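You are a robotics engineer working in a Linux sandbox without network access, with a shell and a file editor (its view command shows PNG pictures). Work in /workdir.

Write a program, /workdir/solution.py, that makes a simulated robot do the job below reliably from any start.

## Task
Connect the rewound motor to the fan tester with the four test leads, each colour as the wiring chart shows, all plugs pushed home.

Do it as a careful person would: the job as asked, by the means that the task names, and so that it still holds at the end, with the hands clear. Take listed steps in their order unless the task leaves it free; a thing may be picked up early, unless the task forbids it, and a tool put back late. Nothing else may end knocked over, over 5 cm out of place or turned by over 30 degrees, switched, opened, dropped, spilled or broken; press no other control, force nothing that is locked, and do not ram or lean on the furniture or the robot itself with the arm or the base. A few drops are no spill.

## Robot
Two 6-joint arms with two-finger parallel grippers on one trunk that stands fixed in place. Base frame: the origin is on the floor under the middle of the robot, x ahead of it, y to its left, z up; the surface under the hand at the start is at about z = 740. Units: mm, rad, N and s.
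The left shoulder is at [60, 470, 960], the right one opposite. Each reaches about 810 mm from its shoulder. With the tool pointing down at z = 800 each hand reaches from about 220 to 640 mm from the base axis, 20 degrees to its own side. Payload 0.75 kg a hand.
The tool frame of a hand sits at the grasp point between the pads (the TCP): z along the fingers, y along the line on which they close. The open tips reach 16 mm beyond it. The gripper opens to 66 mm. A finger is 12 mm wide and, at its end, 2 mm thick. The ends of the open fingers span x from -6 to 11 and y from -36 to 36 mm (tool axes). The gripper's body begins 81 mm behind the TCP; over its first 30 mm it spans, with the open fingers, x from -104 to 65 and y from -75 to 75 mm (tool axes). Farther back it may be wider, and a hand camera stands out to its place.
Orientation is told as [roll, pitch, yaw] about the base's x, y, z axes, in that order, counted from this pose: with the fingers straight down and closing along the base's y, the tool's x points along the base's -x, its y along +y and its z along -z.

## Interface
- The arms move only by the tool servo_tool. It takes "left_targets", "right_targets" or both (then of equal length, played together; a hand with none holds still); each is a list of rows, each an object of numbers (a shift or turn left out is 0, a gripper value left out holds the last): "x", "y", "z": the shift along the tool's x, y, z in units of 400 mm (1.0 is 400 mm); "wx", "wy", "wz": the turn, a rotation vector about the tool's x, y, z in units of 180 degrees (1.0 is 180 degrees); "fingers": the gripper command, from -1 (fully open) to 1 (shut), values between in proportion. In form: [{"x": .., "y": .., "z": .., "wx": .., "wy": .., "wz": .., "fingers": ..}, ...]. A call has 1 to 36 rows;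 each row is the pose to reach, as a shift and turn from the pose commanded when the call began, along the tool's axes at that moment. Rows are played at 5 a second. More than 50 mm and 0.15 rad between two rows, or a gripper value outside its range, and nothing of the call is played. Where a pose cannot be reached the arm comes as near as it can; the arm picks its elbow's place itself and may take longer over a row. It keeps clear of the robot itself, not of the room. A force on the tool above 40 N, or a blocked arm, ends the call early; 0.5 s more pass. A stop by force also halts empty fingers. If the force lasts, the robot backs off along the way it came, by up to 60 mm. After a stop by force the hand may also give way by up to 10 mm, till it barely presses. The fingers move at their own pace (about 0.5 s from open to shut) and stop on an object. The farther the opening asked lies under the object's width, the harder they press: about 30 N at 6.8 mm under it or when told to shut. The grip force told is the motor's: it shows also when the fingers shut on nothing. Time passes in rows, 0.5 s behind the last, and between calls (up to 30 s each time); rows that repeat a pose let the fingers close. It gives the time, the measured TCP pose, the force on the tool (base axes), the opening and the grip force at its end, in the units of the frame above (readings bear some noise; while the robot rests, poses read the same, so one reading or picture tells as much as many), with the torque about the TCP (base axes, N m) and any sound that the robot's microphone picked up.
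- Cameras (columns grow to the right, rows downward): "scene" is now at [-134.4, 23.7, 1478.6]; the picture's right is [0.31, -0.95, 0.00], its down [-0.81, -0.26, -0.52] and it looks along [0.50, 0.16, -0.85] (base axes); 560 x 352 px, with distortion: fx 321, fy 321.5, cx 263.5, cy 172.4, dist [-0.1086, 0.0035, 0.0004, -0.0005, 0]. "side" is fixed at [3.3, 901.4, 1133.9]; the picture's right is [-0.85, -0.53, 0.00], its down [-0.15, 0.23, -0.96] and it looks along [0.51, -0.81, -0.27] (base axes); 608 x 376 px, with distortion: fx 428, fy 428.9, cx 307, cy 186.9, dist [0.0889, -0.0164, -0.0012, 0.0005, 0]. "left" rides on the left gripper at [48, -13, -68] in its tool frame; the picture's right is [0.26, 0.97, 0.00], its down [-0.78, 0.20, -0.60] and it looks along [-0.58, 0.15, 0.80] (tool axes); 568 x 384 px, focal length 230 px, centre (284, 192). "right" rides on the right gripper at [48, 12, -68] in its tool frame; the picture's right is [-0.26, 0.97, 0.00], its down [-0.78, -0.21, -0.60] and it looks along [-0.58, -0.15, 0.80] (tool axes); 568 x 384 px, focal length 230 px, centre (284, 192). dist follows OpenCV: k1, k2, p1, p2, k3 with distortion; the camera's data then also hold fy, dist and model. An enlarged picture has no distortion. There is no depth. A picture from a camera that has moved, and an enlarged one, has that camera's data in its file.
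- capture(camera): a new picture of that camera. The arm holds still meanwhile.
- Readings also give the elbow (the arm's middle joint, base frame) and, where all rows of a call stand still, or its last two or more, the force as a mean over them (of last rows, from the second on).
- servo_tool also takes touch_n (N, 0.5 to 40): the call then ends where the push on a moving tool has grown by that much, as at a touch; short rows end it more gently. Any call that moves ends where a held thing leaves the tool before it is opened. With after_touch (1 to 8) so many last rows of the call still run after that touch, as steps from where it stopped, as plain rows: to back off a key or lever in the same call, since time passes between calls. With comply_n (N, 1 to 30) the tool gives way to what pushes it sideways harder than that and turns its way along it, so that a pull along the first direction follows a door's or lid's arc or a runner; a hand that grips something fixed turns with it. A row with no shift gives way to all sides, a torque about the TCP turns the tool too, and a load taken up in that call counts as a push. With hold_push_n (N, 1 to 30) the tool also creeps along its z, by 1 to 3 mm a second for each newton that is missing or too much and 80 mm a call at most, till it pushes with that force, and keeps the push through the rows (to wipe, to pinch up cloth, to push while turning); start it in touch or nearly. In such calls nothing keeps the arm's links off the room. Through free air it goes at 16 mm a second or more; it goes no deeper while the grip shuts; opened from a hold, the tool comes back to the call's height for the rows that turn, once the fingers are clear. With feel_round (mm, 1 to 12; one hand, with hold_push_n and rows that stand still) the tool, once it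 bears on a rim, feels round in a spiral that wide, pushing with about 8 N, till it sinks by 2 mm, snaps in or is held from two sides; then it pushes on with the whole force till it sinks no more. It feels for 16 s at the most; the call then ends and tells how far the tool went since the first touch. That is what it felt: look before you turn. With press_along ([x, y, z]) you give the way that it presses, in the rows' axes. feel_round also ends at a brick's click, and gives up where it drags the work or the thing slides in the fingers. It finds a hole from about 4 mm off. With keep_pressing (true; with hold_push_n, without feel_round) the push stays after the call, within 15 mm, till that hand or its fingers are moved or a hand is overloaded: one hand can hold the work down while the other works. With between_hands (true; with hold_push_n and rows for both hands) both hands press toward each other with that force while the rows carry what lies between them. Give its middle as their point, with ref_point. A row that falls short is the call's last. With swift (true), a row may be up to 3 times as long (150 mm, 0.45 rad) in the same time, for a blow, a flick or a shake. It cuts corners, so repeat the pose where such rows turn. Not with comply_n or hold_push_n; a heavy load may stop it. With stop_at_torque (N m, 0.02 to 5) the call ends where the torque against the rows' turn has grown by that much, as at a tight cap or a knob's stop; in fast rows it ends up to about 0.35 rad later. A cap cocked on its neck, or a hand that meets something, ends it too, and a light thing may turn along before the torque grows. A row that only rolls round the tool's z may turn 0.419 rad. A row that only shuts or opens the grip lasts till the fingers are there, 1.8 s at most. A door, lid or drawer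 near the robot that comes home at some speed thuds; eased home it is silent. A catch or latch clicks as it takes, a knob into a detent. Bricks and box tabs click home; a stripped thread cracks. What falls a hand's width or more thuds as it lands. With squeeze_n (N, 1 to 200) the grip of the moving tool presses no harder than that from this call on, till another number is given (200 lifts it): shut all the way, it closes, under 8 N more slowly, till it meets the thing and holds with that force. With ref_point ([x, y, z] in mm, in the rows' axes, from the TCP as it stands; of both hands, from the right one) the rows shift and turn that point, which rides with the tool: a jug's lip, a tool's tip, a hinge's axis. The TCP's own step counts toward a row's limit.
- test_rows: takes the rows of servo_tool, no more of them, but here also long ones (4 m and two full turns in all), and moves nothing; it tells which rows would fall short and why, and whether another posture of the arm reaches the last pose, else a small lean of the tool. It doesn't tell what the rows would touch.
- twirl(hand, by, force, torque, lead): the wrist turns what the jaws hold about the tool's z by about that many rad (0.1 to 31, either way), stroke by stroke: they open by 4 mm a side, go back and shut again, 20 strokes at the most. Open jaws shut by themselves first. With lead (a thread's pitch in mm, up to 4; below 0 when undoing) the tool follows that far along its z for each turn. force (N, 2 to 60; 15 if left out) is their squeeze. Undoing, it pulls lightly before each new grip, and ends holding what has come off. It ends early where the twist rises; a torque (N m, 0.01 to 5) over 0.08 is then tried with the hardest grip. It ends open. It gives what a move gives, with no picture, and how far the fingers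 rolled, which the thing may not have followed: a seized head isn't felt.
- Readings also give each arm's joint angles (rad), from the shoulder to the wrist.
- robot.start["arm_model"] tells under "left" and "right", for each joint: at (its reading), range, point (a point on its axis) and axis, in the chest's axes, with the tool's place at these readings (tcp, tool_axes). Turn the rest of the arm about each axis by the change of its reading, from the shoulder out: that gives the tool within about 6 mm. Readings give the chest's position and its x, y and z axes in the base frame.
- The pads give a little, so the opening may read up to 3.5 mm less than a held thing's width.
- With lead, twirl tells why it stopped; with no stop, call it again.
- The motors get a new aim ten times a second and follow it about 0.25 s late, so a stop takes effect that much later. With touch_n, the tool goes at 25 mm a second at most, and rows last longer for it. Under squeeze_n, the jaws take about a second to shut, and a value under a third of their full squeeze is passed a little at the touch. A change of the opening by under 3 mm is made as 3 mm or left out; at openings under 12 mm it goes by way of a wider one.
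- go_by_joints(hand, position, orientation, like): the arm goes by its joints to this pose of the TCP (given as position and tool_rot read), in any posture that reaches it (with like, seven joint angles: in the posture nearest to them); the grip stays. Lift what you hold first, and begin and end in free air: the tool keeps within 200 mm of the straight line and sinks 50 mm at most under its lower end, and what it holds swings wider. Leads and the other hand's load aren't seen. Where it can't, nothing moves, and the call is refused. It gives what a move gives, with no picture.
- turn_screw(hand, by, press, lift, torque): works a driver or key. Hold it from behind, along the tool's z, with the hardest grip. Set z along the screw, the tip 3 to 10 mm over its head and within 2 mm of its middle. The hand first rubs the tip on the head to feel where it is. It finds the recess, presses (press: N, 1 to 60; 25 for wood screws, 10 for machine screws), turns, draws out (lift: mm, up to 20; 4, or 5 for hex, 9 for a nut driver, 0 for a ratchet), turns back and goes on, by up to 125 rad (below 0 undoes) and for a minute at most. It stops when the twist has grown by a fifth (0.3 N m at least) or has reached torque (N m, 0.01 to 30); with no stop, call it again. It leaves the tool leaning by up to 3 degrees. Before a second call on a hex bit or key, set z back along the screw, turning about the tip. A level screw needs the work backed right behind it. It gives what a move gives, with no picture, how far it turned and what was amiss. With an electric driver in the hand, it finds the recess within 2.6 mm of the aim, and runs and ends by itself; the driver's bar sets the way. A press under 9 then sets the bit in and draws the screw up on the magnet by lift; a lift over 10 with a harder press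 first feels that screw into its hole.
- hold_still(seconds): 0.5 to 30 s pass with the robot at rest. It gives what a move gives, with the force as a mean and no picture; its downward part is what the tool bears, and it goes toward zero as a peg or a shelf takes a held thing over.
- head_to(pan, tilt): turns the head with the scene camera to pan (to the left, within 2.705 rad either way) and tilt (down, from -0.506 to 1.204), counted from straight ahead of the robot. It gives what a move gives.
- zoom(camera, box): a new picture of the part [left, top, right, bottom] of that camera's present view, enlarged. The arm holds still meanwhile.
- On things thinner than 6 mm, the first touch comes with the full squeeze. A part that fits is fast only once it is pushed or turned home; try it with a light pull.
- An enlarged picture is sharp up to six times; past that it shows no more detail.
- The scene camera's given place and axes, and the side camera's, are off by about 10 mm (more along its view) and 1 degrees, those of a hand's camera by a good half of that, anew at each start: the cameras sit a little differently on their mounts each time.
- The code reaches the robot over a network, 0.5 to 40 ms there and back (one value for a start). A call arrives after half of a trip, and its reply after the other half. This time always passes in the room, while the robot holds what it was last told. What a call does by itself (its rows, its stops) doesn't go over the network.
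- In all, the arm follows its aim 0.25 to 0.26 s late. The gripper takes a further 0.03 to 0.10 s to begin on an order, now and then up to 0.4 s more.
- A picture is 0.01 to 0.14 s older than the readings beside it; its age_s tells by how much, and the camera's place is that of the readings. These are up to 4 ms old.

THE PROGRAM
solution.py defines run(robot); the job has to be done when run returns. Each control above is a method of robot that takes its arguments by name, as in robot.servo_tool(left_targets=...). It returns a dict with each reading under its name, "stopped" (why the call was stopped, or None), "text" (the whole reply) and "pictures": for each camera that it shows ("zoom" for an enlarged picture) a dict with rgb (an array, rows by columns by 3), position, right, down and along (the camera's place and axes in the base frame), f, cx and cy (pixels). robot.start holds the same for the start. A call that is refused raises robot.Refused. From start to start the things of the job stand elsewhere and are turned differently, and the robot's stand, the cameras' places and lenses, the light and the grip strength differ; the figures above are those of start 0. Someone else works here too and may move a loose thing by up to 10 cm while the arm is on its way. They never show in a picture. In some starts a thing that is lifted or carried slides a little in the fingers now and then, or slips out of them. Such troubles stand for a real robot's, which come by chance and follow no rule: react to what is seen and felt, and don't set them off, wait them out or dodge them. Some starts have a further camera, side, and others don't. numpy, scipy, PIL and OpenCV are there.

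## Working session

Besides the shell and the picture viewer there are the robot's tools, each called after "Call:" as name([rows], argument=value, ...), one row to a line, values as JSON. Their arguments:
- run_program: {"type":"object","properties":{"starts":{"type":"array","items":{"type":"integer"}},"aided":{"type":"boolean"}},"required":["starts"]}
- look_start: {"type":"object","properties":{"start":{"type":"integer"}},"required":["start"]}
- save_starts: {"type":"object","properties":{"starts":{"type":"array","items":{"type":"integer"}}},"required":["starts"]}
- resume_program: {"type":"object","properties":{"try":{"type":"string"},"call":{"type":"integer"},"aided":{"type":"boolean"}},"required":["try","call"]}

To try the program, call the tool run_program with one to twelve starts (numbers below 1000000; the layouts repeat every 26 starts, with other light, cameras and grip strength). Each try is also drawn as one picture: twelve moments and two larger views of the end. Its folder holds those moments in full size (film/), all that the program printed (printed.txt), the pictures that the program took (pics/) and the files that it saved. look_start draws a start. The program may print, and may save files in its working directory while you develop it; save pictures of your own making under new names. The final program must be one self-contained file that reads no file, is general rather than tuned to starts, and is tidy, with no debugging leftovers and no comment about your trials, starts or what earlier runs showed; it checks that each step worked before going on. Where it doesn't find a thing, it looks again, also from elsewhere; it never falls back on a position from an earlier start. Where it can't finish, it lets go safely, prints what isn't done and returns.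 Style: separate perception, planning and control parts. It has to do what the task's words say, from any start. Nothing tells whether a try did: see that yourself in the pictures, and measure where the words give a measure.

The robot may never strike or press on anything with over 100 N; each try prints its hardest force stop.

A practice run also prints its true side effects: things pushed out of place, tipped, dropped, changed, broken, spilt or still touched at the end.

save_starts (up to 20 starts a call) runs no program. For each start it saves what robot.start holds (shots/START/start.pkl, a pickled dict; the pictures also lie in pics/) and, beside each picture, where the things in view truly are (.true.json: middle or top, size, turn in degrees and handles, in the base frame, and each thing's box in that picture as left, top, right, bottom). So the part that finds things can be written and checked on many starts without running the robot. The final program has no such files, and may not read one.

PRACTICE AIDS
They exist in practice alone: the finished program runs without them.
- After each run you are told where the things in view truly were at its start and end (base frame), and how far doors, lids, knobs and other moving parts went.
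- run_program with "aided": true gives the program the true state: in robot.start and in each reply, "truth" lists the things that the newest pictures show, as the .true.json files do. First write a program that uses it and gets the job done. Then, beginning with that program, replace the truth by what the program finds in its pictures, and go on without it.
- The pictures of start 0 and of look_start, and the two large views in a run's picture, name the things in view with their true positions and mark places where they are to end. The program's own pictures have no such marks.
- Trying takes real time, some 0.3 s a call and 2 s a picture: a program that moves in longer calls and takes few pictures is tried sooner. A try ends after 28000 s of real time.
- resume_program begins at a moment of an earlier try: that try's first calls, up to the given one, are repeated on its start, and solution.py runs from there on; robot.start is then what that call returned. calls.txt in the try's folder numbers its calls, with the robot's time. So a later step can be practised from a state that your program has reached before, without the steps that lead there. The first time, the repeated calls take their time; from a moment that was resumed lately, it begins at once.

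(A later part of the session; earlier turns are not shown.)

```bash
cd /workdir/dev; cat src/t_job.py; cat summ.py
```

```text
# =================================================================================================
# The job
# =================================================================================================

HEAD_AIMS = ((0.08, 0.8), (0.45, 0.75), (-0.3, 0.75))
PARKING = {side: Pose((320, 540 * sign, 1000), TOOL_DOWN) for side, sign in SIDES.items()}
HAND_STATIONS = (("left", 230, 420), ("left", 230, 200), ("left", 330, 60),
                 ("right", 230, -330), ("right", 230, -120), ("right", 330, -200))
BENCH_MIDDLE, BENCH_EXTENT = (410, 90), (260, 540)
SURE_SCORE, DOUBTFUL_SCORE = 1.08, 0.86
LEAD_REACH, OVER_CORDS = 450.0, BENCH_Z + 135
MOST_ROUNDS, MOST_SETBACKS = 40, 16
MOST_SETBACKS = 9  #DBG


@dataclass
class Task:
    """A loose plug and the socket that it belongs in.

    place is where the search found the plug. sighted tells that a hand's camera has found it
    too, covered that it lay under a cord, and caught which other lead came along with it.
    """
    colour: str
    place: np.ndarray
    plug: Pose
    panel: Panel
    socket: int
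    grasp: Grasp = None
    sighted: bool = False
    covered: bool = False
    caught: str = None


class Job:
    """What is known of the bench, and the steps that connect the leads."""

    def __init__(self, robot):
        robot = Listener(robot)
        self.heard, self.head = robot.heard, Head(robot)
        self.arms = {side: Arm(robot, side) for side in SIDES}
        self.panels, self.sockets, self.edge = {}, {}, None
        self.bench_views, self.failed, self.reseats = [], [], {}

    @property
    def boxes(self):
        return obstacles(self.panels.values())

    def open_panels(self, colour):
        return [panel for panel in self.panels.values() if colour not in panel.plugs.values()]

    def missing(self):
        """The connections that are still to be made, as (colour, instrument)."""
        made = [(colour, panel.name) for panel in self.panels.values()
                for socket, colour in panel.plugs.items() if socket not in panel.proud]
        return [pair for pair in itertools.product(COLOURS, INSTRUMENT_BLOCKS) if pair not in made]

    def run(self):
        """Work on till everything is connected or there were too many setbacks."""
        setbacks = 0
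        for _ in range(MOST_ROUNDS):
            if not self.missing() or setbacks >= MOST_SETBACKS:
                break
            for step in (self.work, self.withdraw, self.inspect):
                try:
                    step()
                except Setback as setback:
                    print(f"Setback: {setback}.")
                    setbacks += 1

    def work(self):
        """Do the next thing. A plug that stands proud goes first, unless it has withstood three tries."""
        if not self.sockets:
            self.get_ready()
            self.find_panels()
            self.calibrate()
            self.read_chart()
        for panel in self.panels.values():
            self.track_panel(panel)
        loose = any(self.open_panels(colour) for colour in COLOURS)
        for panel in self.panels.values():
            for socket in panel.proud:
                if len(self.reseats.setdefault((panel.name, socket), [])) < 3 or not loose:
                    return self.reseat(panel, socket)
        return self.carry_out(self.choose())

    # ---- moving about

    def travel(self, arm, goal, **options):
        arm.go(*plan_route(arm.side, arm.pose, goal, self.boxes), **options)

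    def park(self, arm):
        if np.linalg.norm(arm.pose.position - PARKING[arm.side].position) > 40:
            self.travel(arm, PARKING[arm.side])

    def take_turn(self, side):
        """The arm on this side, with the other one parked."""
        for other in self.arms.values():
            if other.side != side:
                self.park(other)
        return self.arms[side]

    def withdraw(self):
        """Draw both hands back from whatever they are at and up out of the cords, and park them."""
        for arm in self.arms.values():
            if arm.pose.position[2] < BENCH_Z + 90:
                back = arm.pose @ Pose((0, 0, -70))
                arm.play([back, back.shifted((0, 0, max(OVER_CORDS - back.position[2], 0)))], stride=15.0)
            for _ in range(3):
                try:
                    self.park(arm)
                    break
                except Setback:
                    arm.play([arm.pose.shifted((-30, 0, 60))], stride=15.0)

    def get_ready(self):
        """Calibrate each hand's camera over the bare bench, and clear the head's view."""
        for side, arm in self.arms.items():
            for x, y in ((360, 400), (300, 300), (380, 500)):
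                self.travel(arm, Pose((x, y * SIDES[side], 950), TOOL_DOWN), opening=WIDE_OPEN)
                if arm.calibrate():
                    break
            self.park(arm)

    # ---- looking

    def cameras(self):
        """Cameras to search with, one after another; each is brought into place first."""
        self.head.aim(*HEAD_AIMS[0])
        yield self.head
        for side, x, y in HAND_STATIONS:
            self.travel(self.take_turn(side), Pose((x, y, 950), TOOL_DOWN), opening=WIDE_OPEN)
            yield self.arms[side]
        self.park(self.arms[side])
        for aim in HEAD_AIMS[1:]:
            self.head.aim(*aim)
            yield self.head

    def find_panels(self):
        for camera in self.cameras():
            for y in (80, 280, -120):
                view = camera.look(grid((380, 660), (y - 190, y + 190), (SOCKET_Z,)))
                for _, face in find_socket_rows(view, (520, y), (190, 230)):
                    if all(np.linalg.norm(face.position - p.pose.position) > 100 for p in self.panels.values()):
                        close = camera.look(face @ grid((0,), (-120, 120), (-30, 45)))
                        for _, face in find_socket_rows(close, face.position[:2], (40, 130)):
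                            panel = describe_panel(close, fit_upright(close, face))
                            self.panels.setdefault(panel.name, panel)
                            log("panel", panel.name, panel.pose.position, panel.pose.heading / DEG)  #DBG
                if len(self.panels) == 2:
                    return
        raise Setback("the motor's and the tester's sockets were not both found")

    def calibrate(self):
        """Find the joints' offsets and the head's shift, from how each hand sees the panel on its side."""
        sightings = []
        self.adopt(*fit_offsets(sightings))
        for side, panel in zip(SIDES, sorted(self.panels.values(), key=lambda panel: -panel.pose.position[1])):
            self.track_panel(panel)
            arm, by_head = self.take_turn(side), panel.pose.shifted(-self.head.shift)
            for overlook in overlooks(side):
                if risk(side, [panel.pose @ overlook], self.boxes, doubt=20.0) < np.inf:
                    self.travel(arm, panel.pose @ overlook, opening=WIDE_OPEN)
                    if seen := sight_bare_panel(arm, panel):
                        log("GAP", side, fmt(panel.pose.step_to(seen)))  #DBG
                        sightings.append(Sighting(side, arm.reading, by_head, arm.pose.inverse @ seen))
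                        self.adopt(*fit_offsets(sightings))
                    else: log("GAP", side, "not seen")  #DBG
            self.park(arm)
            self.track_panel(panel)
            if np.linalg.norm(panel.pose.position - self.head.shift - by_head.position) > 8:
                raise Setback(f"the {panel.name} was moved while the hand looked at it")

    def adopt(self, offsets, shift):
        """Take on the joints' offsets and the head's shift."""
        log("adopt", offsets["left"] / DEG, offsets["right"] / DEG, shift)  #DBG
        for side, arm in self.arms.items():
            arm.offsets = offsets[side]
        for panel in self.panels.values():
            panel.pose = panel.pose.shifted(shift - self.head.shift)
        self.head.shift = shift

    def read_chart(self):
        middle = np.mean([panel.pose.position for panel in self.panels.values()], 0) + (260, 0, 150)
        for camera in self.cameras():
            bars = find_chart_bars(camera.look(middle + grid((0,), (-450, 450), (-180, 220))), middle)
            if bars:
                view = camera.look(np.concatenate([cube(end, 115) * (0, 1, 1) + (middle[0], 0, 0)
                                                   for bar in bars.values() for end in bar]))
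                bars = find_chart_bars(view, middle)
            if bars:
                sockets = {name: match_words(chart_words(view, bars, end), self.panels[name].words)
                           for end, name in enumerate(("motor", "tester"))}
                log("chart", sockets)  #DBG
                if all(sockets.values()):
                    self.sockets = sockets
                    return
        raise Setback("the wiring chart could not be read")

    def track_panel(self, panel):
        """Look with the head whether an instrument has moved."""
        self.head.aim(*HEAD_AIMS[0])
        panel.pose = follow_panel(self.head.look(panel.pose @ grid((0,), (-200, 200), (-125, 140))), panel)

    def survey_bench(self, camera):
        """Look over the bench anew, with the instruments and the plugs in them left out."""
        tiles = [grid((190, 620), (y - 270, y + 270), (PLUG_Z,)) for y in (320, -130)]
        self.bench_views = [camera.look(tile) for tile in (tiles if camera is self.head else [None])]
        self.edge = self.edge or front_edge(self.bench_views)
        for view, box in itertools.product(self.bench_views, self.boxes[1:]):
            view.hide(np.maximum(box.corners, (-np.inf, -np.inf, BENCH_Z + 22)), 0)

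    def loose_plugs(self, colour, least_score):
        found = [plug for view in self.bench_views for plug in find_plugs(view, colour, BENCH_MIDDLE, BENCH_EXTENT)]
        log("lying", colour, [(s, p.position[:2], p.heading / DEG) for s, p in best_apart(found, 0.8)])  #DBG
        plugs = []
        for score, plug in best_apart(found):
            failures = self.failures(colour, plug.position)
            sighted = any(task.sighted for task in failures)
            if len(failures) < (5 if sighted else 2 if score > SURE_SCORE else 1 if score > least_score else 0):
                plugs.append(plug)
        return plugs

    def check_plugs(self, panel, sockets):
        """Forget those of the sockets' plugs that are not seen standing there, so that they are done again."""
        view = self.head.look(panel.pose @ grid((-120, 0), (-130, 130), (-50, 40)))
        for socket in list(sockets):
            if not shows_plug(view, panel.pose, socket, panel.plugs[socket]):
                del panel.plugs[socket]
                panel.proud.discard(socket)

    def inspect(self):
        """Look at the plugs that stand proud; at all of them once all seems done or one was heard to pop."""
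        thorough = self.heard["pop"] or not self.missing()
        for panel in self.panels.values():
            if thorough or panel.proud:
                self.track_panel(panel)
                self.check_plugs(panel, panel.plugs if thorough else panel.proud)
        self.heard["pop"] = 0

    # ---- choosing

    def failures(self, colour, place):
        """The tasks that came to nothing with a plug of this colour at this place."""
        return [task for task in self.failed if task.colour == colour and np.linalg.norm(task.place - place) < 20]

    def lead_tasks(self, colour, least_score):
        """The loose plugs of a lead with their sockets, each with a rank; the least goes first.

        A plug just towed or a lead just caught goes first. Then come the plugs close before the
        sockets, before other leads hang over them.
        """
        panels = self.open_panels(colour)
        plugs = self.loose_plugs(colour, least_score)[:len(panels)]

        def way(plug, panel):
            return np.linalg.norm(facing(panel.pose, self.sockets[panel.name][colour], 0, 15).position - plug.position)

        def rank(plug, panel):
            dragged = max(max(way(other, panel) for other in plugs) - LEAD_REACH, 0)
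            urgent = any(last.caught == colour or (last.grasp.towing and last.colour == colour and last.panel is panel)
                         for last in self.failed[-1:])
            return (remoteness(plug, self.panels.values()) + dragged - 300 * urgent
                    + 300 * max(len(self.failures(colour, plug.position)) - 2, 0))

        order = min(itertools.permutations(panels), key=lambda order: sum(map(way, plugs, order)))
        return [(rank(plug, panel), Task(colour, plug.position, plug, panel, self.sockets[panel.name][colour]))
                for plug, panel in zip(plugs, order)]

    def plan(self, task):
        """Give the task a grasp. Tells if there is one."""
        failed = [failure.grasp for failure in self.failures(task.colour, task.place)]
        grasp = plan_pickup(task.plug, task.panel.pose, task.socket, self.boxes, failed, task.covered)
        log("CHOICE", task.colour, task.panel.name, 0.0 if grasp else np.inf, grasp and (grasp.side, grasp.tilt / DEG, grasp.roll / DEG, grasp.skew / DEG, grasp.ahead, grasp.towing), "call", CALLS[0])  #DBG
        task.grasp = grasp or task.grasp
        return grasp is not None

    def choose(self):
        """The next task, with its grasp."""
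        for least_score, camera in ((s, camera) for s in (SURE_SCORE, DOUBTFUL_SCORE) for camera in self.cameras()):
            self.survey_bench(camera)
            ranked = [entry for colour in COLOURS if self.open_panels(colour)
                      for entry in self.lead_tasks(colour, least_score)]
            for _, task in sorted(ranked, key=lambda entry: entry[0]):
                if self.plan(task):
                    return task
        self.failed.clear()
        raise Setback("no loose plug was found within reach")

    # ---- connecting

    def reach_for(self, task):
        """Bring a hand over the plug; returns the plug's pose as that hand sees it.

        The grasp is planned anew where the plug proves to lie elsewhere, out of the grasp's reach,
        the other way round or under a cord.
        """
        for _ in range(4):
            arm = self.take_turn(task.grasp.side)
            self.travel(arm, task.grasp.standoff(task.plug), opening=task.grasp.opening)
            seen, covered = sight_plug(arm, task.colour, task.plug)
            task.sighted, gap = True, task.plug.step_to(seen.level)
            log("SEEN", fmt(gap), strain(arm.side, task.grasp.tool(seen)))  #DBG
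            elsewhere = np.linalg.norm(gap[:2]) > 35 or strain(arm.side, task.grasp.tool(seen)) == np.inf
            if not elsewhere and abs(gap[5]) < np.pi / 2 and (task.covered or not covered):
                return seen
            task.plug = level_pose(*(seen if elsewhere else task.plug).position, seen.heading)
            task.covered |= covered
            if not self.plan(task):
                break
        raise Setback(f"the {task.colour} plug can't be taken as it lies")

    def carry_out(self, task):
        """Take the plug and push it home. If it doesn't get into its socket, it is laid on the bench."""
        held = None
        try:
            task.plug = self.reach_for(task)
            arm = self.arms[task.grasp.side]
            held = take_plug(arm, task.colour, task.grasp, task.plug, self.boxes)
            if not task.grasp.towing:
                held, _ = refit_held(arm, task.colour, held)
                task.caught = lead_caught(arm, task.colour, held, self.edge + 100)
                if task.caught:
                    raise Setback(f"the {task.caught} lead came along with the {task.colour} plug")
                self.connect(arm, task, held)
        except Setback as setback:  #DBG
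            log("TROUBLE", setback, "call", CALLS[0])  #DBG
            raise  #DBG
        finally:
            if task.socket not in task.panel.plugs:
                self.failed.append(task)
                self.lay_aside(self.arms[task.grasp.side], task, held or task.grasp.held)

    def connect(self, arm, task, held):
        if (held.inverse @ FINGERTIPS)[2] > BODY_WIDTH / 2 - 3.5:
            raise Setback(f"the {task.colour} plug is held by too little of it")
        self.track_panel(task.panel)
        cost, approach = plan_insertion(arm.side, held, task.panel.pose, task.socket, self.boxes)
        log("insertion", cost, approach and (approach.wriggle / DEG, approach.roll / DEG))  #DBG
        if cost >= LAYOVER_COST:
            raise Setback(f"the {task.colour} plug has to be taken anew to reach its socket")
        self.travel(arm, lookout(arm.side, task.panel.pose, task.socket, approach.roll), stride=25.0)
        Insertion(arm, task.colour, held, task.panel, task.socket, approach).insert()

    def reseat(self, panel, socket):
        """Take a plug that stands proud anew, and push it home."""
        colour, tried = panel.plugs[socket], self.reseats[panel.name, socket]
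        log("RESEAT", colour, panel.name, "call", CALLS[0])  #DBG
        boxes = obstacles(self.panels.values(), (panel.name, socket))
        cost, (grasp, approach) = plan_regrasp(panel.pose, socket, boxes, tried)
        tried.append(grasp)
        if cost < np.inf:
            arm = self.take_turn(grasp.side)
            self.travel(arm, lookout(arm.side, panel.pose, socket, approach.roll), opening=SOCKET_OPENING + 6)
            Insertion(arm, colour, grasp.held, panel, socket, approach).reseat()
        if socket in panel.proud:
            raise Setback(f"the {colour} plug still stands proud of the {panel.name}")

    def layover(self, arm, task, held):
        """Where to lay a held plug: on a free part of the bench, or else where it was, but off the edge.

        With another lead caught on it, it is not carried anywhere else.
        """
        plains = plain_grasps(task.panel.pose, task.socket, self.boxes)
        place = not task.caught and plan_layover(arm.side, arm.pose, held, plains, self.boxes, self.edge,
                                                 clutter_gauge(self.bench_views, task.colour))
        return place or task.plug.level.shifted((max(self.edge + 40 - task.plug.position[0], 0), 0, 0))

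    def lay_aside(self, arm, task, held):
        """Lay the plug down, if the hand holds it."""
        try:
            if arm.holding:
                place = self.layover(arm, task, held)
                log("lay aside", place and (place.position, place.heading / DEG))  #DBG
                self.travel(arm, place.shifted((0, 0, 50)) @ held.inverse, stride=25.0)
                arm.settle(place.shifted((0, 0, 28)) @ held.inverse, 3.0)
        finally:
            let_go(arm, held)


def run(robot):
    job = Job(robot)
    job.run()
    for colour, name in job.missing():
        print(f"Not done: the {colour} lead is not plugged into the {name}.")
    if not job.missing():
        print("All eight plugs are home, as the wiring chart shows.")
import sys,re,glob
for d in sorted(sum((glob.glob(f'/workdir/runs/{a}*') for a in sys.argv[1:]),[]),key=lambda d:(d.split('_start')[0],int(d.split('start')[-1]))):
    print('==',d.split('/')[-1]); row=[]; ent=[]; held=''
    for l in open(d+'/log.txt'):
        n=[float(x) for x in re.findall(r'-?\d+\.?\d*',l)]
        if l.startswith('CHOICE'):
            if row: print(' ',*row)
            w=l.split(); row=[w[1][:3]+'/'+w[2][0], (w[4][1]+' t%.0f r%.0f s%.0f'%tuple(n[1:4])+(' TOW%.0f'%n[4] if 'True' in l else '') if 'inf' not in l else 'inf'),'@'+w[-1]]
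        if l.startswith('RESEAT'): print(' ',*row); row=[l.strip()]
        if l.startswith('astride'): row.append('a(%.0f %.0f %.0f)'%tuple(n[:3])); ent=[]
        if l.startswith('insertion'): row.append('i%.0f/%.0f'%(n[-1],n[-2]) if len(n)>2 else 'iNone')
        if l.startswith('held'): held='z%.0f p%.0f'%(n[8],n[10])
        if l.startswith('lookout') and held: row.append(held); held=''
        if l.startswith('  tip'): last=n
        if l.startswith('  edge'): ent.append(1)
        if l.startswith('entered'): row.append('e%d(%.1f %.1f)>(%.1f %.1f %.1f)'%(len(ent),last[1],last[2],*n[:3])); ent=[]
        if l.startswith('PUSH'): row.append(('SNAP' if n[1] else 'NO')+' F%.0f n%.0f d%.0f'%tuple(n[2:5]))
        if l.startswith('soft width'): row.append('sw%.0f'%n[0])
        if l.startswith('width'): row.append('w%.0f'%n[0])
        if l.startswith('ROLLED') or l.startswith('lay aside'): row.append(l.strip())
        if l.startswith('   stopped'): row.append('[STOP '+l.split(':')[2][1:34]+' '+l.split()[-1]+']')
        if l.startswith('   heard') and 'snap' not in l: row.append('['+l.strip()+']')
        if l.startswith('PRINT'): row.append('<<'+l[6:90].strip()+'>>')
    print(' ',*row)
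```

Call:
run_program(starts=[7800,7801,7802,7803,7804,7805,7807,7809,7811,7814,7816,7819])

```text
start 7800: the program ran to its end; ended at 848 s after 574 calls; force stops 0; side effects: none; picture: runs/070_start7800/film.png
truly, at the start (base frame, mm): yellow test lead middle [472.0, 235.0, 743.0]; yellow test plug middle [443.0, 498.0, 746.0], turned -48.0 degrees; yellow test plug middle [505.0, -28.0, 746.0], turned -42.0 degrees; black test lead middle [337.0, 149.0, 743.0]; black test plug middle [362.0, 409.0, 746.0], turned -102.0 degrees; black test plug middle [313.0, -109.0, 746.0], turned -33.0 degrees; red test lead middle [381.0, 112.0, 743.0]; red test plug middle [415.0, 383.0, 746.0], turned -129.0 degrees; red test plug middle [351.0, -158.0, 746.0], turned -26.0 degrees; blue test lead middle [478.0, 146.0, 743.0]; blue test plug middle [476.0, 406.0, 746.0], turned 172.0 degrees; blue test plug middle [471.0, -114.0, 746.0], turned 7.0 degrees; rewound motor middle [608.0, 296.0, 805.0], turned -82.0 degrees; fan tester middle [626.0, 34.0, 815.0], turned -104.0 degrees; cabin fan rotor middle [387.0, -324.0, 754.0], turned -50.0 degrees
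truly, at the end (base frame, mm): yellow test lead middle [422.0, 173.0, 761.0]; yellow test plug middle [532.0, 215.0, 788.0], turned -81.0 degrees; yellow test plug middle [543.0, 30.0, 788.0], turned 78.0 degrees; black test lead middle [411.0, 202.0, 762.0]; black test plug middle [519.0, 306.0, 788.0], turned -79.0 degrees; black test plug middle [565.0, 119.0, 788.0], turned 83.0 degrees; red test lead middle [413.0, 166.0, 758.0]; red test plug middle [512.0, 351.0, 788.0], turned -79.0 degrees; red test plug middle [533.0, -15.0, 788.0], turned -105.0 degrees; blue test lead middle [412.0, 171.0, 761.0]; blue test plug middle [525.0, 260.0, 788.0], turned 97.0 degrees; blue test plug middle [555.0, 74.0, 788.0], turned 78.0 degrees; knurled thumb screw middle [342.0, -472.0, 757.0], turned -90.0 degrees; knurled thumb screw middle [388.0, -472.0, 757.0], turned -90.0 degrees; cabin fan rotor middle [387.0, -324.0, 754.0], turned -50.0 degrees; cabin fan rear guard middle [570.0, -410.0, 762.0], turned -78.0 degrees
All eight plugs are home, as the wiring chart shows.

start 7801: the program ran to its end; ended at 929 s after 610 calls; force stops 0; side effects: none; picture: runs/070_start7801/film.png
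truly, at the start (base frame, mm): yellow test lead middle [335.0, 129.0, 743.0]; yellow test plug middle [382.0, 397.0, 746.0], turned 25.0 degrees; yellow test plug middle [280.0, -137.0, 746.0], turned 40.0 degrees; black test lead middle [325.0, 114.0, 745.0]; black test plug middle [323.0, 374.0, 746.0], turned -144.0 degrees; black test plug middle [320.0, -143.0, 746.0], turned -46.0 degrees; red test lead middle [371.0, 1.0, 743.0]; red test plug middle [379.0, 272.0, 746.0], turned -163.0 degrees; red test plug middle [379.0, -270.0, 746.0], turned -1.0 degrees; blue test lead middle [433.0, -51.0, 743.0]; blue test plug middle [399.0, 207.0, 746.0], turned -144.0 degrees; blue test plug middle [469.0, -308.0, 746.0], turned -10.0 degrees; fan tester middle [533.0, -48.0, 815.0], turned -91.0 degrees; cabin fan rotor middle [337.0, -424.0, 754.0], turned -50.0 degrees; rewound motor middle [558.0, 204.0, 805.0], turned -75.0 degrees
truly, at the end (base frame, mm): yellow test lead middle [342.0, 54.0, 760.0]; yellow test plug middle [491.0, 119.0, 788.0], turned -76.0 degrees; yellow test plug middle [454.0, -67.0, 788.0], turned 86.0 degrees; black test lead middle [338.0, 92.0, 763.0]; black test plug middle [469.0, 208.0, 788.0], turned -75.0 degrees; black test plug middle [457.0, 25.0, 788.0], turned -102.0 degrees; red test lead middle [348.0, 62.0, 757.0]; red test plug middle [457.0, 252.0, 788.0], turned 103.0 degrees; red test plug middle [452.0, -113.0, 788.0], turned -94.0 degrees; blue test lead middle [356.0, 28.0, 759.0]; blue test plug middle [479.0, 163.0, 788.0], turned 93.0 degrees; blue test plug middle [455.0, -21.0, 788.0], turned -93.0 degrees; knurled thumb screw middle [338.0, -572.0, 757.0], turned -90.0 degrees; knurled thumb screw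 middle [292.0, -572.0, 757.0], turned -90.0 degrees; cabin fan rotor middle [337.0, -424.0, 754.0], turned -50.0 degrees; cabin fan rear guard middle [520.0, -510.0, 762.0], turned -78.0 degrees
All eight plugs are home, as the wiring chart shows.

start 7802: the program ran to its end; ended at 784 s after 537 calls; force stops 0; side effects: none; picture: runs/070_start7802/film.png
truly, at the start (base frame, mm): yellow test lead middle [271.0, 111.0, 743.0]; yellow test plug middle [246.0, 382.0, 746.0], turned -20.0 degrees; yellow test plug middle [295.0, -159.0, 746.0], turned -27.0 degrees; black test lead middle [347.0, 186.0, 743.0]; black test plug middle [364.0, 446.0, 746.0], turned 34.0 degrees; black test plug middle [320.0, -71.0, 746.0], turned 18.0 degrees; red test lead middle [344.0, 94.0, 743.0]; red test plug middle [310.0, 361.0, 746.0], turned -29.0 degrees; red test plug middle [356.0, -173.0, 746.0], turned -23.0 degrees; blue test lead middle [450.0, 85.0, 743.0]; blue test plug middle [424.0, 344.0, 746.0], turned -145.0 degrees; blue test plug middle [478.0, -173.0, 746.0], turned -12.0 degrees; fan tester middle [577.0, -27.0, 815.0], turned -88.0 degrees; cabin fan rotor middle [337.0, -374.0, 754.0], turned -50.0 degrees; rewound motor middle [558.0, 225.0, 805.0], turned -91.0 degrees
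truly, at the end (base frame, mm): yellow test lead middle [349.0, 53.0, 760.0]; yellow test plug middle [470.0, 158.0, 788.0], turned -92.0 degrees; yellow test plug middle [498.0, -53.0, 788.0], turned 94.0 degrees; black test lead middle [359.0, 149.0, 760.0]; black test plug middle [472.0, 250.0, 788.0], turned -89.0 degrees; black test plug middle [496.0, 39.0, 788.0], turned 93.0 degrees; red test lead middle [391.0, 95.0, 764.0]; red test plug middle [474.0, 296.0, 788.0], turned -85.0 degrees; red test plug middle [500.0, -99.0, 788.0], turned -89.0 degrees; blue test lead middle [368.0, 71.0, 756.0]; blue test plug middle [472.0, 204.0, 788.0], turned -88.0 degrees; blue test plug middle [497.0, -7.0, 788.0], turned -89.0 degrees; knurled thumb screw middle [338.0, -522.0, 757.0], turned -90.0 degrees; knurled thumb screw middle [292.0, -522.0, 757.0], turned -90.0 degrees; cabin fan rotor middle [337.0, -374.0, 754.0], turned -50.0 degrees; cabin fan rear guard middle [520.0, -460.0, 762.0], turned -78.0 degrees
All eight plugs are home, as the wiring chart shows.

start 7803: the program ran to its end; ended at 901 s after 594 calls; force stops 0; side effects: none; picture: runs/070_start7803/film.png
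truly, at the start (base frame, mm): yellow test lead middle [371.0, 111.0, 743.0]; yellow test plug middle [388.0, 383.0, 746.0], turned -9.0 degrees; yellow test plug middle [345.0, -158.0, 746.0], turned -178.0 degrees; black test lead middle [468.0, 157.0, 743.0]; black test plug middle [428.0, 415.0, 746.0], turned 126.0 degrees; black test plug middle [509.0, -99.0, 746.0], turned -35.0 degrees; red test lead middle [382.0, 8.0, 743.0]; red test plug middle [356.0, 277.0, 746.0], turned -100.0 degrees; red test plug middle [415.0, -260.0, 746.0], turned -32.0 degrees; blue test lead middle [476.0, 91.0, 743.0]; blue test plug middle [503.0, 350.0, 746.0], turned -77.0 degrees; blue test plug middle [456.0, -167.0, 746.0], turned -121.0 degrees; rewound motor middle [596.0, 171.0, 805.0], turned -83.0 degrees; fan tester middle [624.0, -74.0, 815.0], turned -98.0 degrees
truly, at the end (base frame, mm): yellow test lead middle [412.0, 42.0, 759.0]; yellow test plug middle [519.0, 93.0, 788.0], turned -83.0 degrees; yellow test plug middle [543.0, -87.0, 788.0], turned -99.0 degrees; black test lead middle [406.0, 116.0, 760.0]; black test plug middle [508.0, 184.0, 788.0], turned -84.0 degrees; black test plug middle [555.0, 4.0, 788.0], turned -98.0 degrees; red test lead middle [409.0, 47.0, 759.0]; red test plug middle [501.0, 229.0, 788.0], turned 96.0 degrees; red test plug middle [537.0, -132.0, 788.0], turned -99.0 degrees; blue test lead middle [404.0, 55.0, 760.0]; blue test plug middle [512.0, 138.0, 788.0], turned 95.0 degrees; blue test plug middle [549.0, -41.0, 788.0], turned -99.0 degrees; knurled thumb screw middle [342.0, -572.0, 757.0], turned -90.0 degrees; knurled thumb screw middle [388.0, -572.0, 757.0], turned -90.0 degrees; cabin fan rotor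 middle [387.0, -424.0, 754.0], turned -50.0 degrees; cabin fan rear guard middle [570.0, -510.0, 762.0], turned -78.0 degrees
Setback: the black plug is not where it was seen.
All eight plugs are home, as the wiring chart shows.

start 7804: the program ran to its end; ended at 838 s after 568 calls; force stops 0; side effects: none; picture: runs/070_start7804/film.png
truly, at the start (base frame, mm): yellow test lead middle [338.0, 211.0, 743.0]; yellow test plug middle [373.0, 481.0, 746.0], turned -33.0 degrees; yellow test plug middle [304.0, -58.0, 746.0], turned -40.0 degrees; black test lead middle [390.0, 99.0, 743.0]; black test plug middle [389.0, 360.0, 746.0], turned -96.0 degrees; black test plug middle [393.0, -160.0, 746.0], turned -27.0 degrees; red test lead middle [416.0, 162.0, 743.0]; red test plug middle [408.0, 435.0, 746.0], turned -119.0 degrees; red test plug middle [426.0, -109.0, 746.0], turned -22.0 degrees; blue test lead middle [504.0, 85.0, 743.0]; blue test plug middle [456.0, 341.0, 746.0], turned -140.0 degrees; blue test plug middle [555.0, -170.0, 746.0], turned -7.0 degrees; fan tester middle [621.0, 27.0, 815.0], turned -98.0 degrees; rewound motor middle [601.0, 267.0, 805.0], turned -84.0 degrees; cabin fan rotor middle [387.0, -324.0, 754.0], turned -50.0 degrees
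truly, at the end (base frame, mm): yellow test lead middle [393.0, 103.0, 760.0]; yellow test plug middle [521.0, 190.0, 788.0], turned -81.0 degrees; yellow test plug middle [540.0, 15.0, 788.0], turned 83.0 degrees; black test lead middle [404.0, 175.0, 761.0]; black test plug middle [512.0, 281.0, 788.0], turned -81.0 degrees; black test plug middle [552.0, 106.0, 788.0], turned 84.0 degrees; red test lead middle [411.0, 150.0, 757.0]; red test plug middle [508.0, 327.0, 788.0], turned -83.0 degrees; red test plug middle [533.0, -30.0, 788.0], turned -99.0 degrees; blue test lead middle [406.0, 152.0, 759.0]; blue test plug middle [517.0, 236.0, 788.0], turned -83.0 degrees; blue test plug middle [545.0, 61.0, 788.0], turned 83.0 degrees; knurled thumb screw middle [342.0, -472.0, 757.0], turned -90.0 degrees; knurled thumb screw middle [388.0, -472.0, 757.0], turned -90.0 degrees; cabin fan rotor middle [387.0, -324.0, 754.0], turned -50.0 degrees; cabin fan rear guard middle [570.0, -410.0, 762.0], turned -78.0 degrees
All eight plugs are home, as the wiring chart shows.

start 7805: the program ran to its end; ended at 817 s after 537 calls; force stops 0; side effects: none; picture: runs/070_start7805/film.png
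truly, at the start (base frame, mm): yellow test lead middle [334.0, 120.0, 743.0]; yellow test plug middle [334.0, 390.0, 746.0], turned -25.0 degrees; yellow test plug middle [298.0, -145.0, 746.0], turned 152.0 degrees; black test lead middle [347.0, 2.0, 744.0]; black test plug middle [316.0, 257.0, 748.0], turned -8.0 degrees; black test plug middle [349.0, -253.0, 746.0], turned -91.0 degrees; red test lead middle [400.0, -53.0, 743.0]; red test plug middle [403.0, 220.0, 746.0], turned -121.0 degrees; red test plug middle [399.0, -324.0, 746.0], turned -24.0 degrees; blue test lead middle [437.0, 64.0, 743.0]; blue test plug middle [414.0, 324.0, 746.0], turned -146.0 degrees; blue test plug middle [464.0, -194.0, 746.0], turned -12.0 degrees; fan tester middle [591.0, -136.0, 815.0], turned -94.0 degrees; rewound motor middle [584.0, 110.0, 805.0], turned -96.0 degrees
truly, at the end (base frame, mm): yellow test lead middle [376.0, -20.0, 762.0]; yellow test plug middle [490.0, 49.0, 788.0], turned -95.0 degrees; yellow test plug middle [510.0, -153.0, 788.0], turned 80.0 degrees; black test lead middle [380.0, 36.0, 760.0]; black test plug middle [501.0, 141.0, 788.0], turned -94.0 degrees; black test plug middle [517.0, -61.0, 788.0], turned 89.0 degrees; red test lead middle [410.0, -2.0, 756.0]; red test plug middle [504.0, 187.0, 788.0], turned -94.0 degrees; red test plug middle [507.0, -199.0, 788.0], turned -95.0 degrees; blue test lead middle [382.0, 12.0, 758.0]; blue test plug middle [495.0, 95.0, 788.0], turned -95.0 degrees; blue test plug middle [513.0, -107.0, 788.0], turned -96.0 degrees; knurled thumb screw middle [338.0, -622.0, 757.0], turned -90.0 degrees; knurled thumb screw middle [292.0, -622.0, 757.0], turned -90.0 degrees; cabin fan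 rotor middle [337.0, -474.0, 754.0], turned -50.0 degrees; cabin fan rear guard middle [520.0, -560.0, 762.0], turned -78.0 degrees
All eight plugs are home, as the wiring chart shows.

start 7807: the program ran to its end; ended at 900 s after 597 calls; force stops 0; side effects: none; picture: runs/070_start7807/film.png
truly, at the start (base frame, mm): yellow test lead middle [254.0, 100.0, 743.0]; yellow test plug middle [294.0, 369.0, 746.0], turned -25.0 degrees; black test lead middle [261.0, 24.0, 743.0]; black test plug middle [226.0, 281.0, 746.0], turned -81.0 degrees; black test plug middle [289.0, -231.0, 746.0], turned -11.0 degrees; red test lead middle [341.0, 87.0, 744.0]; red test plug middle [377.0, 350.0, 746.0], turned -87.0 degrees; red test plug middle [352.0, -133.0, 749.0], turned -26.0 degrees; blue test lead middle [341.0, -48.0, 743.0]; blue test plug middle [349.0, 210.0, 746.0], turned 161.0 degrees; blue test plug middle [320.0, -303.0, 746.0], turned -11.0 degrees; fan tester middle [503.0, -128.0, 815.0], turned -103.0 degrees; rewound motor middle [507.0, 118.0, 805.0], turned -90.0 degrees; wiring chart middle [713.0, 5.0, 928.0], turned -93.0 degrees; cabin fan rotor middle [287.0, -474.0, 754.0], turned -50.0 degrees
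truly, at the end (base frame, mm): yellow test lead middle [290.0, -10.0, 760.0]; yellow test plug middle [422.0, 49.0, 788.0], turned -89.0 degrees; yellow test plug middle [422.0, -136.0, 788.0], turned -100.0 degrees; black test lead middle [300.0, 52.0, 761.0]; black test plug middle [421.0, 141.0, 788.0], turned -89.0 degrees; black test plug middle [440.0, -46.0, 788.0], turned -103.0 degrees; red test lead middle [310.0, 7.0, 757.0]; red test plug middle [420.0, 187.0, 788.0], turned -87.0 degrees; red test plug middle [412.0, -181.0, 788.0], turned -104.0 degrees; blue test lead middle [315.0, -23.0, 760.0]; blue test plug middle [421.0, 95.0, 788.0], turned -88.0 degrees; blue test plug middle [431.0, -91.0, 788.0], turned -102.0 degrees; knurled thumb screw middle [288.0, -622.0, 757.0], turned -90.0 degrees; cabin fan rotor middle [287.0, -474.0, 754.0], turned -50.0 degrees; knurled thumb screw middle [242.0, -622.0, 757.0], turned -90.0 degrees; cabin fan rear guard middle [470.0, -560.0, 762.0], turned -78.0 degrees
Setback: the black lead came along with the blue plug.
All eight plugs are home, as the wiring chart shows.

start 7809: the program ran to its end; ended at 945 s after 638 calls; force stops 1, the hardest at 47 N; side effects: none; picture: runs/070_start7809/film.png
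truly, at the start (base frame, mm): yellow test lead middle [223.0, 33.0, 743.0]; yellow test plug middle [212.0, 304.0, 746.0], turned -23.0 degrees; yellow test plug middle [233.0, -239.0, 746.0], turned -30.0 degrees; black test lead middle [307.0, -45.0, 744.0]; black test plug middle [296.0, 210.0, 746.0], turned -101.0 degrees; black test plug middle [300.0, -297.0, 746.0], turned -35.0 degrees; red test lead middle [292.0, 16.0, 743.0]; red test plug middle [313.0, 285.0, 746.0], turned -110.0 degrees; red test plug middle [269.0, -248.0, 746.0], turned -71.0 degrees; blue test lead middle [419.0, -77.0, 743.0]; blue test plug middle [366.0, 178.0, 746.0], turned -139.0 degrees; blue test plug middle [476.0, -330.0, 746.0], turned -5.0 degrees; rewound motor middle [527.0, 141.0, 805.0], turned -89.0 degrees; fan tester middle [528.0, -116.0, 815.0], turned -92.0 degrees
truly, at the end (base frame, mm): yellow test lead middle [310.0, -17.0, 761.0]; yellow test plug middle [441.0, 72.0, 788.0], turned -89.0 degrees; yellow test plug middle [448.0, -135.0, 788.0], turned -94.0 degrees; black test lead middle [318.0, 56.0, 761.0]; black test plug middle [440.0, 164.0, 788.0], turned 89.0 degrees; black test plug middle [452.0, -44.0, 788.0], turned 89.0 degrees; red test lead middle [349.0, 14.0, 757.0]; red test plug middle [440.0, 209.0, 788.0], turned -88.0 degrees; red test plug middle [447.0, -181.0, 788.0], turned -84.0 degrees; blue test lead middle [320.0, 21.0, 759.0]; blue test plug middle [440.0, 118.0, 788.0], turned -88.0 degrees; blue test plug middle [450.0, -90.0, 788.0], turned -94.0 degrees; knurled thumb screw middle [288.0, -622.0, 757.0], turned -90.0 degrees; cabin fan rotor middle [287.0, -474.0, 754.0], turned -50.0 degrees; knurled thumb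 screw middle [242.0, -622.0, 757.0], turned -90.0 degrees; cabin fan rear guard middle [470.0, -560.0, 762.0], turned -78.0 degrees
Setback: the yellow lead came along with the red plug.
All eight plugs are home, as the wiring chart shows.

start 7811: the program ran to its end; ended at 844 s after 565 calls; force stops 0; side effects: none; picture: runs/070_start7811/film.png
truly, at the start (base frame, mm): yellow test lead middle [271.0, 95.0, 743.0]; yellow test plug middle [279.0, 367.0, 746.0], turned -27.0 degrees; yellow test plug middle [262.0, -176.0, 746.0], turned -34.0 degrees; black test lead middle [337.0, 73.0, 743.0]; black test plug middle [355.0, 334.0, 746.0], turned -100.0 degrees; black test plug middle [319.0, -185.0, 746.0], turned -32.0 degrees; red test lead middle [370.0, 39.0, 743.0]; red test plug middle [386.0, 311.0, 746.0], turned -124.0 degrees; red test plug middle [358.0, -232.0, 746.0], turned -27.0 degrees; blue test lead middle [436.0, 91.0, 743.0]; blue test plug middle [457.0, 351.0, 746.0], turned -155.0 degrees; blue test plug middle [419.0, -168.0, 746.0], turned -22.0 degrees; fan tester middle [592.0, -28.0, 815.0], turned -92.0 degrees; cabin fan rotor middle [337.0, -374.0, 754.0], turned -50.0 degrees; rewound motor middle [571.0, 220.0, 805.0], turned -94.0 degrees
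truly, at the end (base frame, mm): yellow test lead middle [360.0, 60.0, 761.0]; yellow test plug middle [480.0, 156.0, 788.0], turned -92.0 degrees; yellow test plug middle [512.0, -48.0, 788.0], turned -92.0 degrees; black test lead middle [373.0, 141.0, 761.0]; black test plug middle [485.0, 248.0, 788.0], turned 85.0 degrees; black test plug middle [515.0, 43.0, 788.0], turned 89.0 degrees; red test lead middle [406.0, 100.0, 756.0]; red test plug middle [489.0, 294.0, 788.0], turned -91.0 degrees; red test plug middle [510.0, -94.0, 788.0], turned -93.0 degrees; blue test lead middle [373.0, 104.0, 759.0]; blue test plug middle [483.0, 202.0, 788.0], turned -91.0 degrees; blue test plug middle [514.0, -3.0, 788.0], turned -93.0 degrees; knurled thumb screw middle [338.0, -522.0, 757.0], turned -90.0 degrees; knurled thumb screw middle [292.0, -522.0, 757.0], turned -90.0 degrees; cabin fan rotor middle [337.0, -374.0, 754.0], turned -50.0 degrees; cabin fan rear guard middle [520.0, -460.0, 762.0], turned -78.0 degrees
All eight plugs are home, as the wiring chart shows.

start 7814: the program ran to its end; ended at 818 s after 546 calls; force stops 0; side effects: none; picture: runs/070_start7814/film.png
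truly, at the start (base frame, mm): yellow test lead middle [271.0, 167.0, 743.0]; yellow test plug middle [279.0, 438.0, 746.0], turned -27.0 degrees; yellow test plug middle [262.0, -105.0, 746.0], turned -34.0 degrees; black test lead middle [367.0, 40.0, 744.0]; black test plug middle [354.0, 296.0, 746.0], turned -30.0 degrees; black test plug middle [352.0, -211.0, 746.0], turned 175.0 degrees; red test lead middle [381.0, 137.0, 742.0]; red test plug middle [364.0, 408.0, 746.0], turned -119.0 degrees; red test plug middle [401.0, -131.0, 746.0], turned 46.0 degrees; blue test lead middle [364.0, 52.0, 744.0]; blue test plug middle [420.0, 306.0, 746.0], turned -83.0 degrees; blue test plug middle [316.0, -203.0, 746.0], turned -75.0 degrees; fan tester middle [571.0, -14.0, 815.0], turned -82.0 degrees; rewound motor middle [576.0, 239.0, 805.0], turned -88.0 degrees; cabin fan rotor middle [337.0, -374.0, 754.0], turned -50.0 degrees
truly, at the end (base frame, mm): yellow test lead middle [360.0, 56.0, 761.0]; yellow test plug middle [491.0, 167.0, 788.0], turned -86.0 degrees; yellow test plug middle [496.0, -48.0, 788.0], turned -80.0 degrees; black test lead middle [360.0, 145.0, 760.0]; black test plug middle [488.0, 259.0, 788.0], turned -87.0 degrees; black test plug middle [483.0, 43.0, 788.0], turned -91.0 degrees; red test lead middle [406.0, 102.0, 756.0]; red test plug middle [487.0, 305.0, 788.0], turned -86.0 degrees; red test plug middle [502.0, -93.0, 788.0], turned 100.0 degrees; blue test lead middle [367.0, 95.0, 759.0]; blue test plug middle [490.0, 213.0, 788.0], turned -85.0 degrees; blue test plug middle [491.0, -2.0, 788.0], turned -83.0 degrees; knurled thumb screw middle [338.0, -522.0, 757.0], turned -90.0 degrees; knurled thumb screw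 middle [292.0, -522.0, 757.0], turned -90.0 degrees; cabin fan rotor middle [337.0, -374.0, 754.0], turned -50.0 degrees; cabin fan rear guard middle [520.0, -460.0, 762.0], turned -78.0 degrees
All eight plugs are home, as the wiring chart shows.

start 7816: the program ran to its end; ended at 885 s after 605 calls; force stops 0; side effects: none; picture: runs/070_start7816/film.png
truly, at the start (base frame, mm): yellow test lead middle [248.0, 92.0, 743.0]; yellow test plug middle [252.0, 364.0, 746.0], turned -26.0 degrees; yellow test plug middle [245.0, -180.0, 746.0], turned -33.0 degrees; black test lead middle [407.0, 56.0, 743.0]; black test plug middle [342.0, 309.0, 746.0], turned 0.0 degrees; black test plug middle [479.0, -192.0, 747.0], turned -72.0 degrees; red test lead middle [462.0, 4.0, 743.0]; red test plug middle [452.0, 277.0, 746.0], turned -122.0 degrees; red test plug middle [474.0, -267.0, 746.0], turned 27.0 degrees; blue test lead middle [357.0, 50.0, 743.0]; blue test plug middle [419.0, 303.0, 746.0], turned 174.0 degrees; blue test plug middle [323.0, -205.0, 746.0], turned -12.0 degrees; rewound motor middle [578.0, 211.0, 805.0], turned -92.0 degrees; fan tester middle [590.0, -26.0, 815.0], turned -94.0 degrees; cabin fan rotor middle [337.0, -374.0, 754.0], turned -50.0 degrees
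truly, at the end (base frame, mm): yellow test lead middle [363.0, 61.0, 761.0]; yellow test plug middle [490.0, 145.0, 788.0], turned -91.0 degrees; yellow test plug middle [510.0, -44.0, 788.0], turned 77.0 degrees; black test lead middle [375.0, 132.0, 762.0]; black test plug middle [492.0, 237.0, 788.0], turned -88.0 degrees; black test plug middle [517.0, 48.0, 788.0], turned 87.0 degrees; red test lead middle [401.0, 97.0, 755.0]; red test plug middle [494.0, 283.0, 788.0], turned -90.0 degrees; red test plug middle [508.0, -90.0, 788.0], turned -95.0 degrees; blue test lead middle [375.0, 98.0, 760.0]; blue test plug middle [491.0, 191.0, 788.0], turned -90.0 degrees; blue test plug middle [513.0, 2.0, 788.0], turned 93.0 degrees; knurled thumb screw middle [338.0, -522.0, 757.0], turned -90.0 degrees; knurled thumb screw middle [292.0, -522.0, 757.0], turned -90.0 degrees; cabin fan rotor middle [337.0, -374.0, 754.0], turned -50.0 degrees; cabin fan rear guard middle [520.0, -460.0, 762.0], turned -78.0 degrees
Setback: the fingers did not get astride the black plug.
All eight plugs are home, as the wiring chart shows.

start 7819: the program ran to its end; ended at 877 s after 601 calls; force stops 1, the hardest at 40 N; side effects: none; picture: runs/070_start7819/film.png
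truly, at the start (base frame, mm): yellow test lead middle [357.0, 241.0, 743.0]; yellow test plug middle [389.0, 510.0, 746.0], turned -34.0 degrees; yellow test plug middle [319.0, -26.0, 746.0], turned -26.0 degrees; black test lead middle [362.0, 97.0, 743.0]; black test plug middle [386.0, 355.0, 746.0], turned -86.0 degrees; black test plug middle [349.0, -161.0, 746.0], turned -6.0 degrees; red test lead middle [417.0, 204.0, 743.0]; red test plug middle [429.0, 476.0, 746.0], turned -123.0 degrees; red test plug middle [408.0, -67.0, 746.0], turned -26.0 degrees; blue test lead middle [462.0, 105.0, 743.0]; blue test plug middle [467.0, 366.0, 746.0], turned -152.0 degrees; blue test plug middle [461.0, -154.0, 746.0], turned -18.0 degrees; rewound motor middle [617.0, 272.0, 805.0], turned -74.0 degrees; fan tester middle [622.0, 26.0, 815.0], turned -84.0 degrees; cabin fan rotor middle [387.0, -324.0, 754.0], turned -50.0 degrees
truly, at the end (base frame, mm): yellow test lead middle [428.0, 123.0, 762.0]; yellow test plug middle [554.0, 182.0, 788.0], turned -74.0 degrees; yellow test plug middle [545.0, -5.0, 788.0], turned 97.0 degrees; black test lead middle [447.0, 107.0, 766.0]; black test plug middle [527.0, 270.0, 788.0], turned 104.0 degrees; black test plug middle [537.0, 86.0, 788.0], turned 97.0 degrees; red test lead middle [429.0, 119.0, 757.0]; red test plug middle [515.0, 314.0, 788.0], turned -71.0 degrees; red test plug middle [550.0, -51.0, 788.0], turned -85.0 degrees; blue test lead middle [417.0, 109.0, 757.0]; blue test plug middle [540.0, 226.0, 788.0], turned 101.0 degrees; blue test plug middle [540.0, 41.0, 788.0], turned 98.0 degrees; knurled thumb screw middle [342.0, -472.0, 757.0], turned -90.0 degrees; knurled thumb screw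 middle [388.0, -472.0, 757.0], turned -90.0 degrees; cabin fan rotor middle [387.0, -324.0, 754.0], turned -50.0 degrees; cabin fan rear guard middle [570.0, -410.0, 762.0], turned -78.0 degrees
All eight plugs are home, as the wiring chart shows.
```

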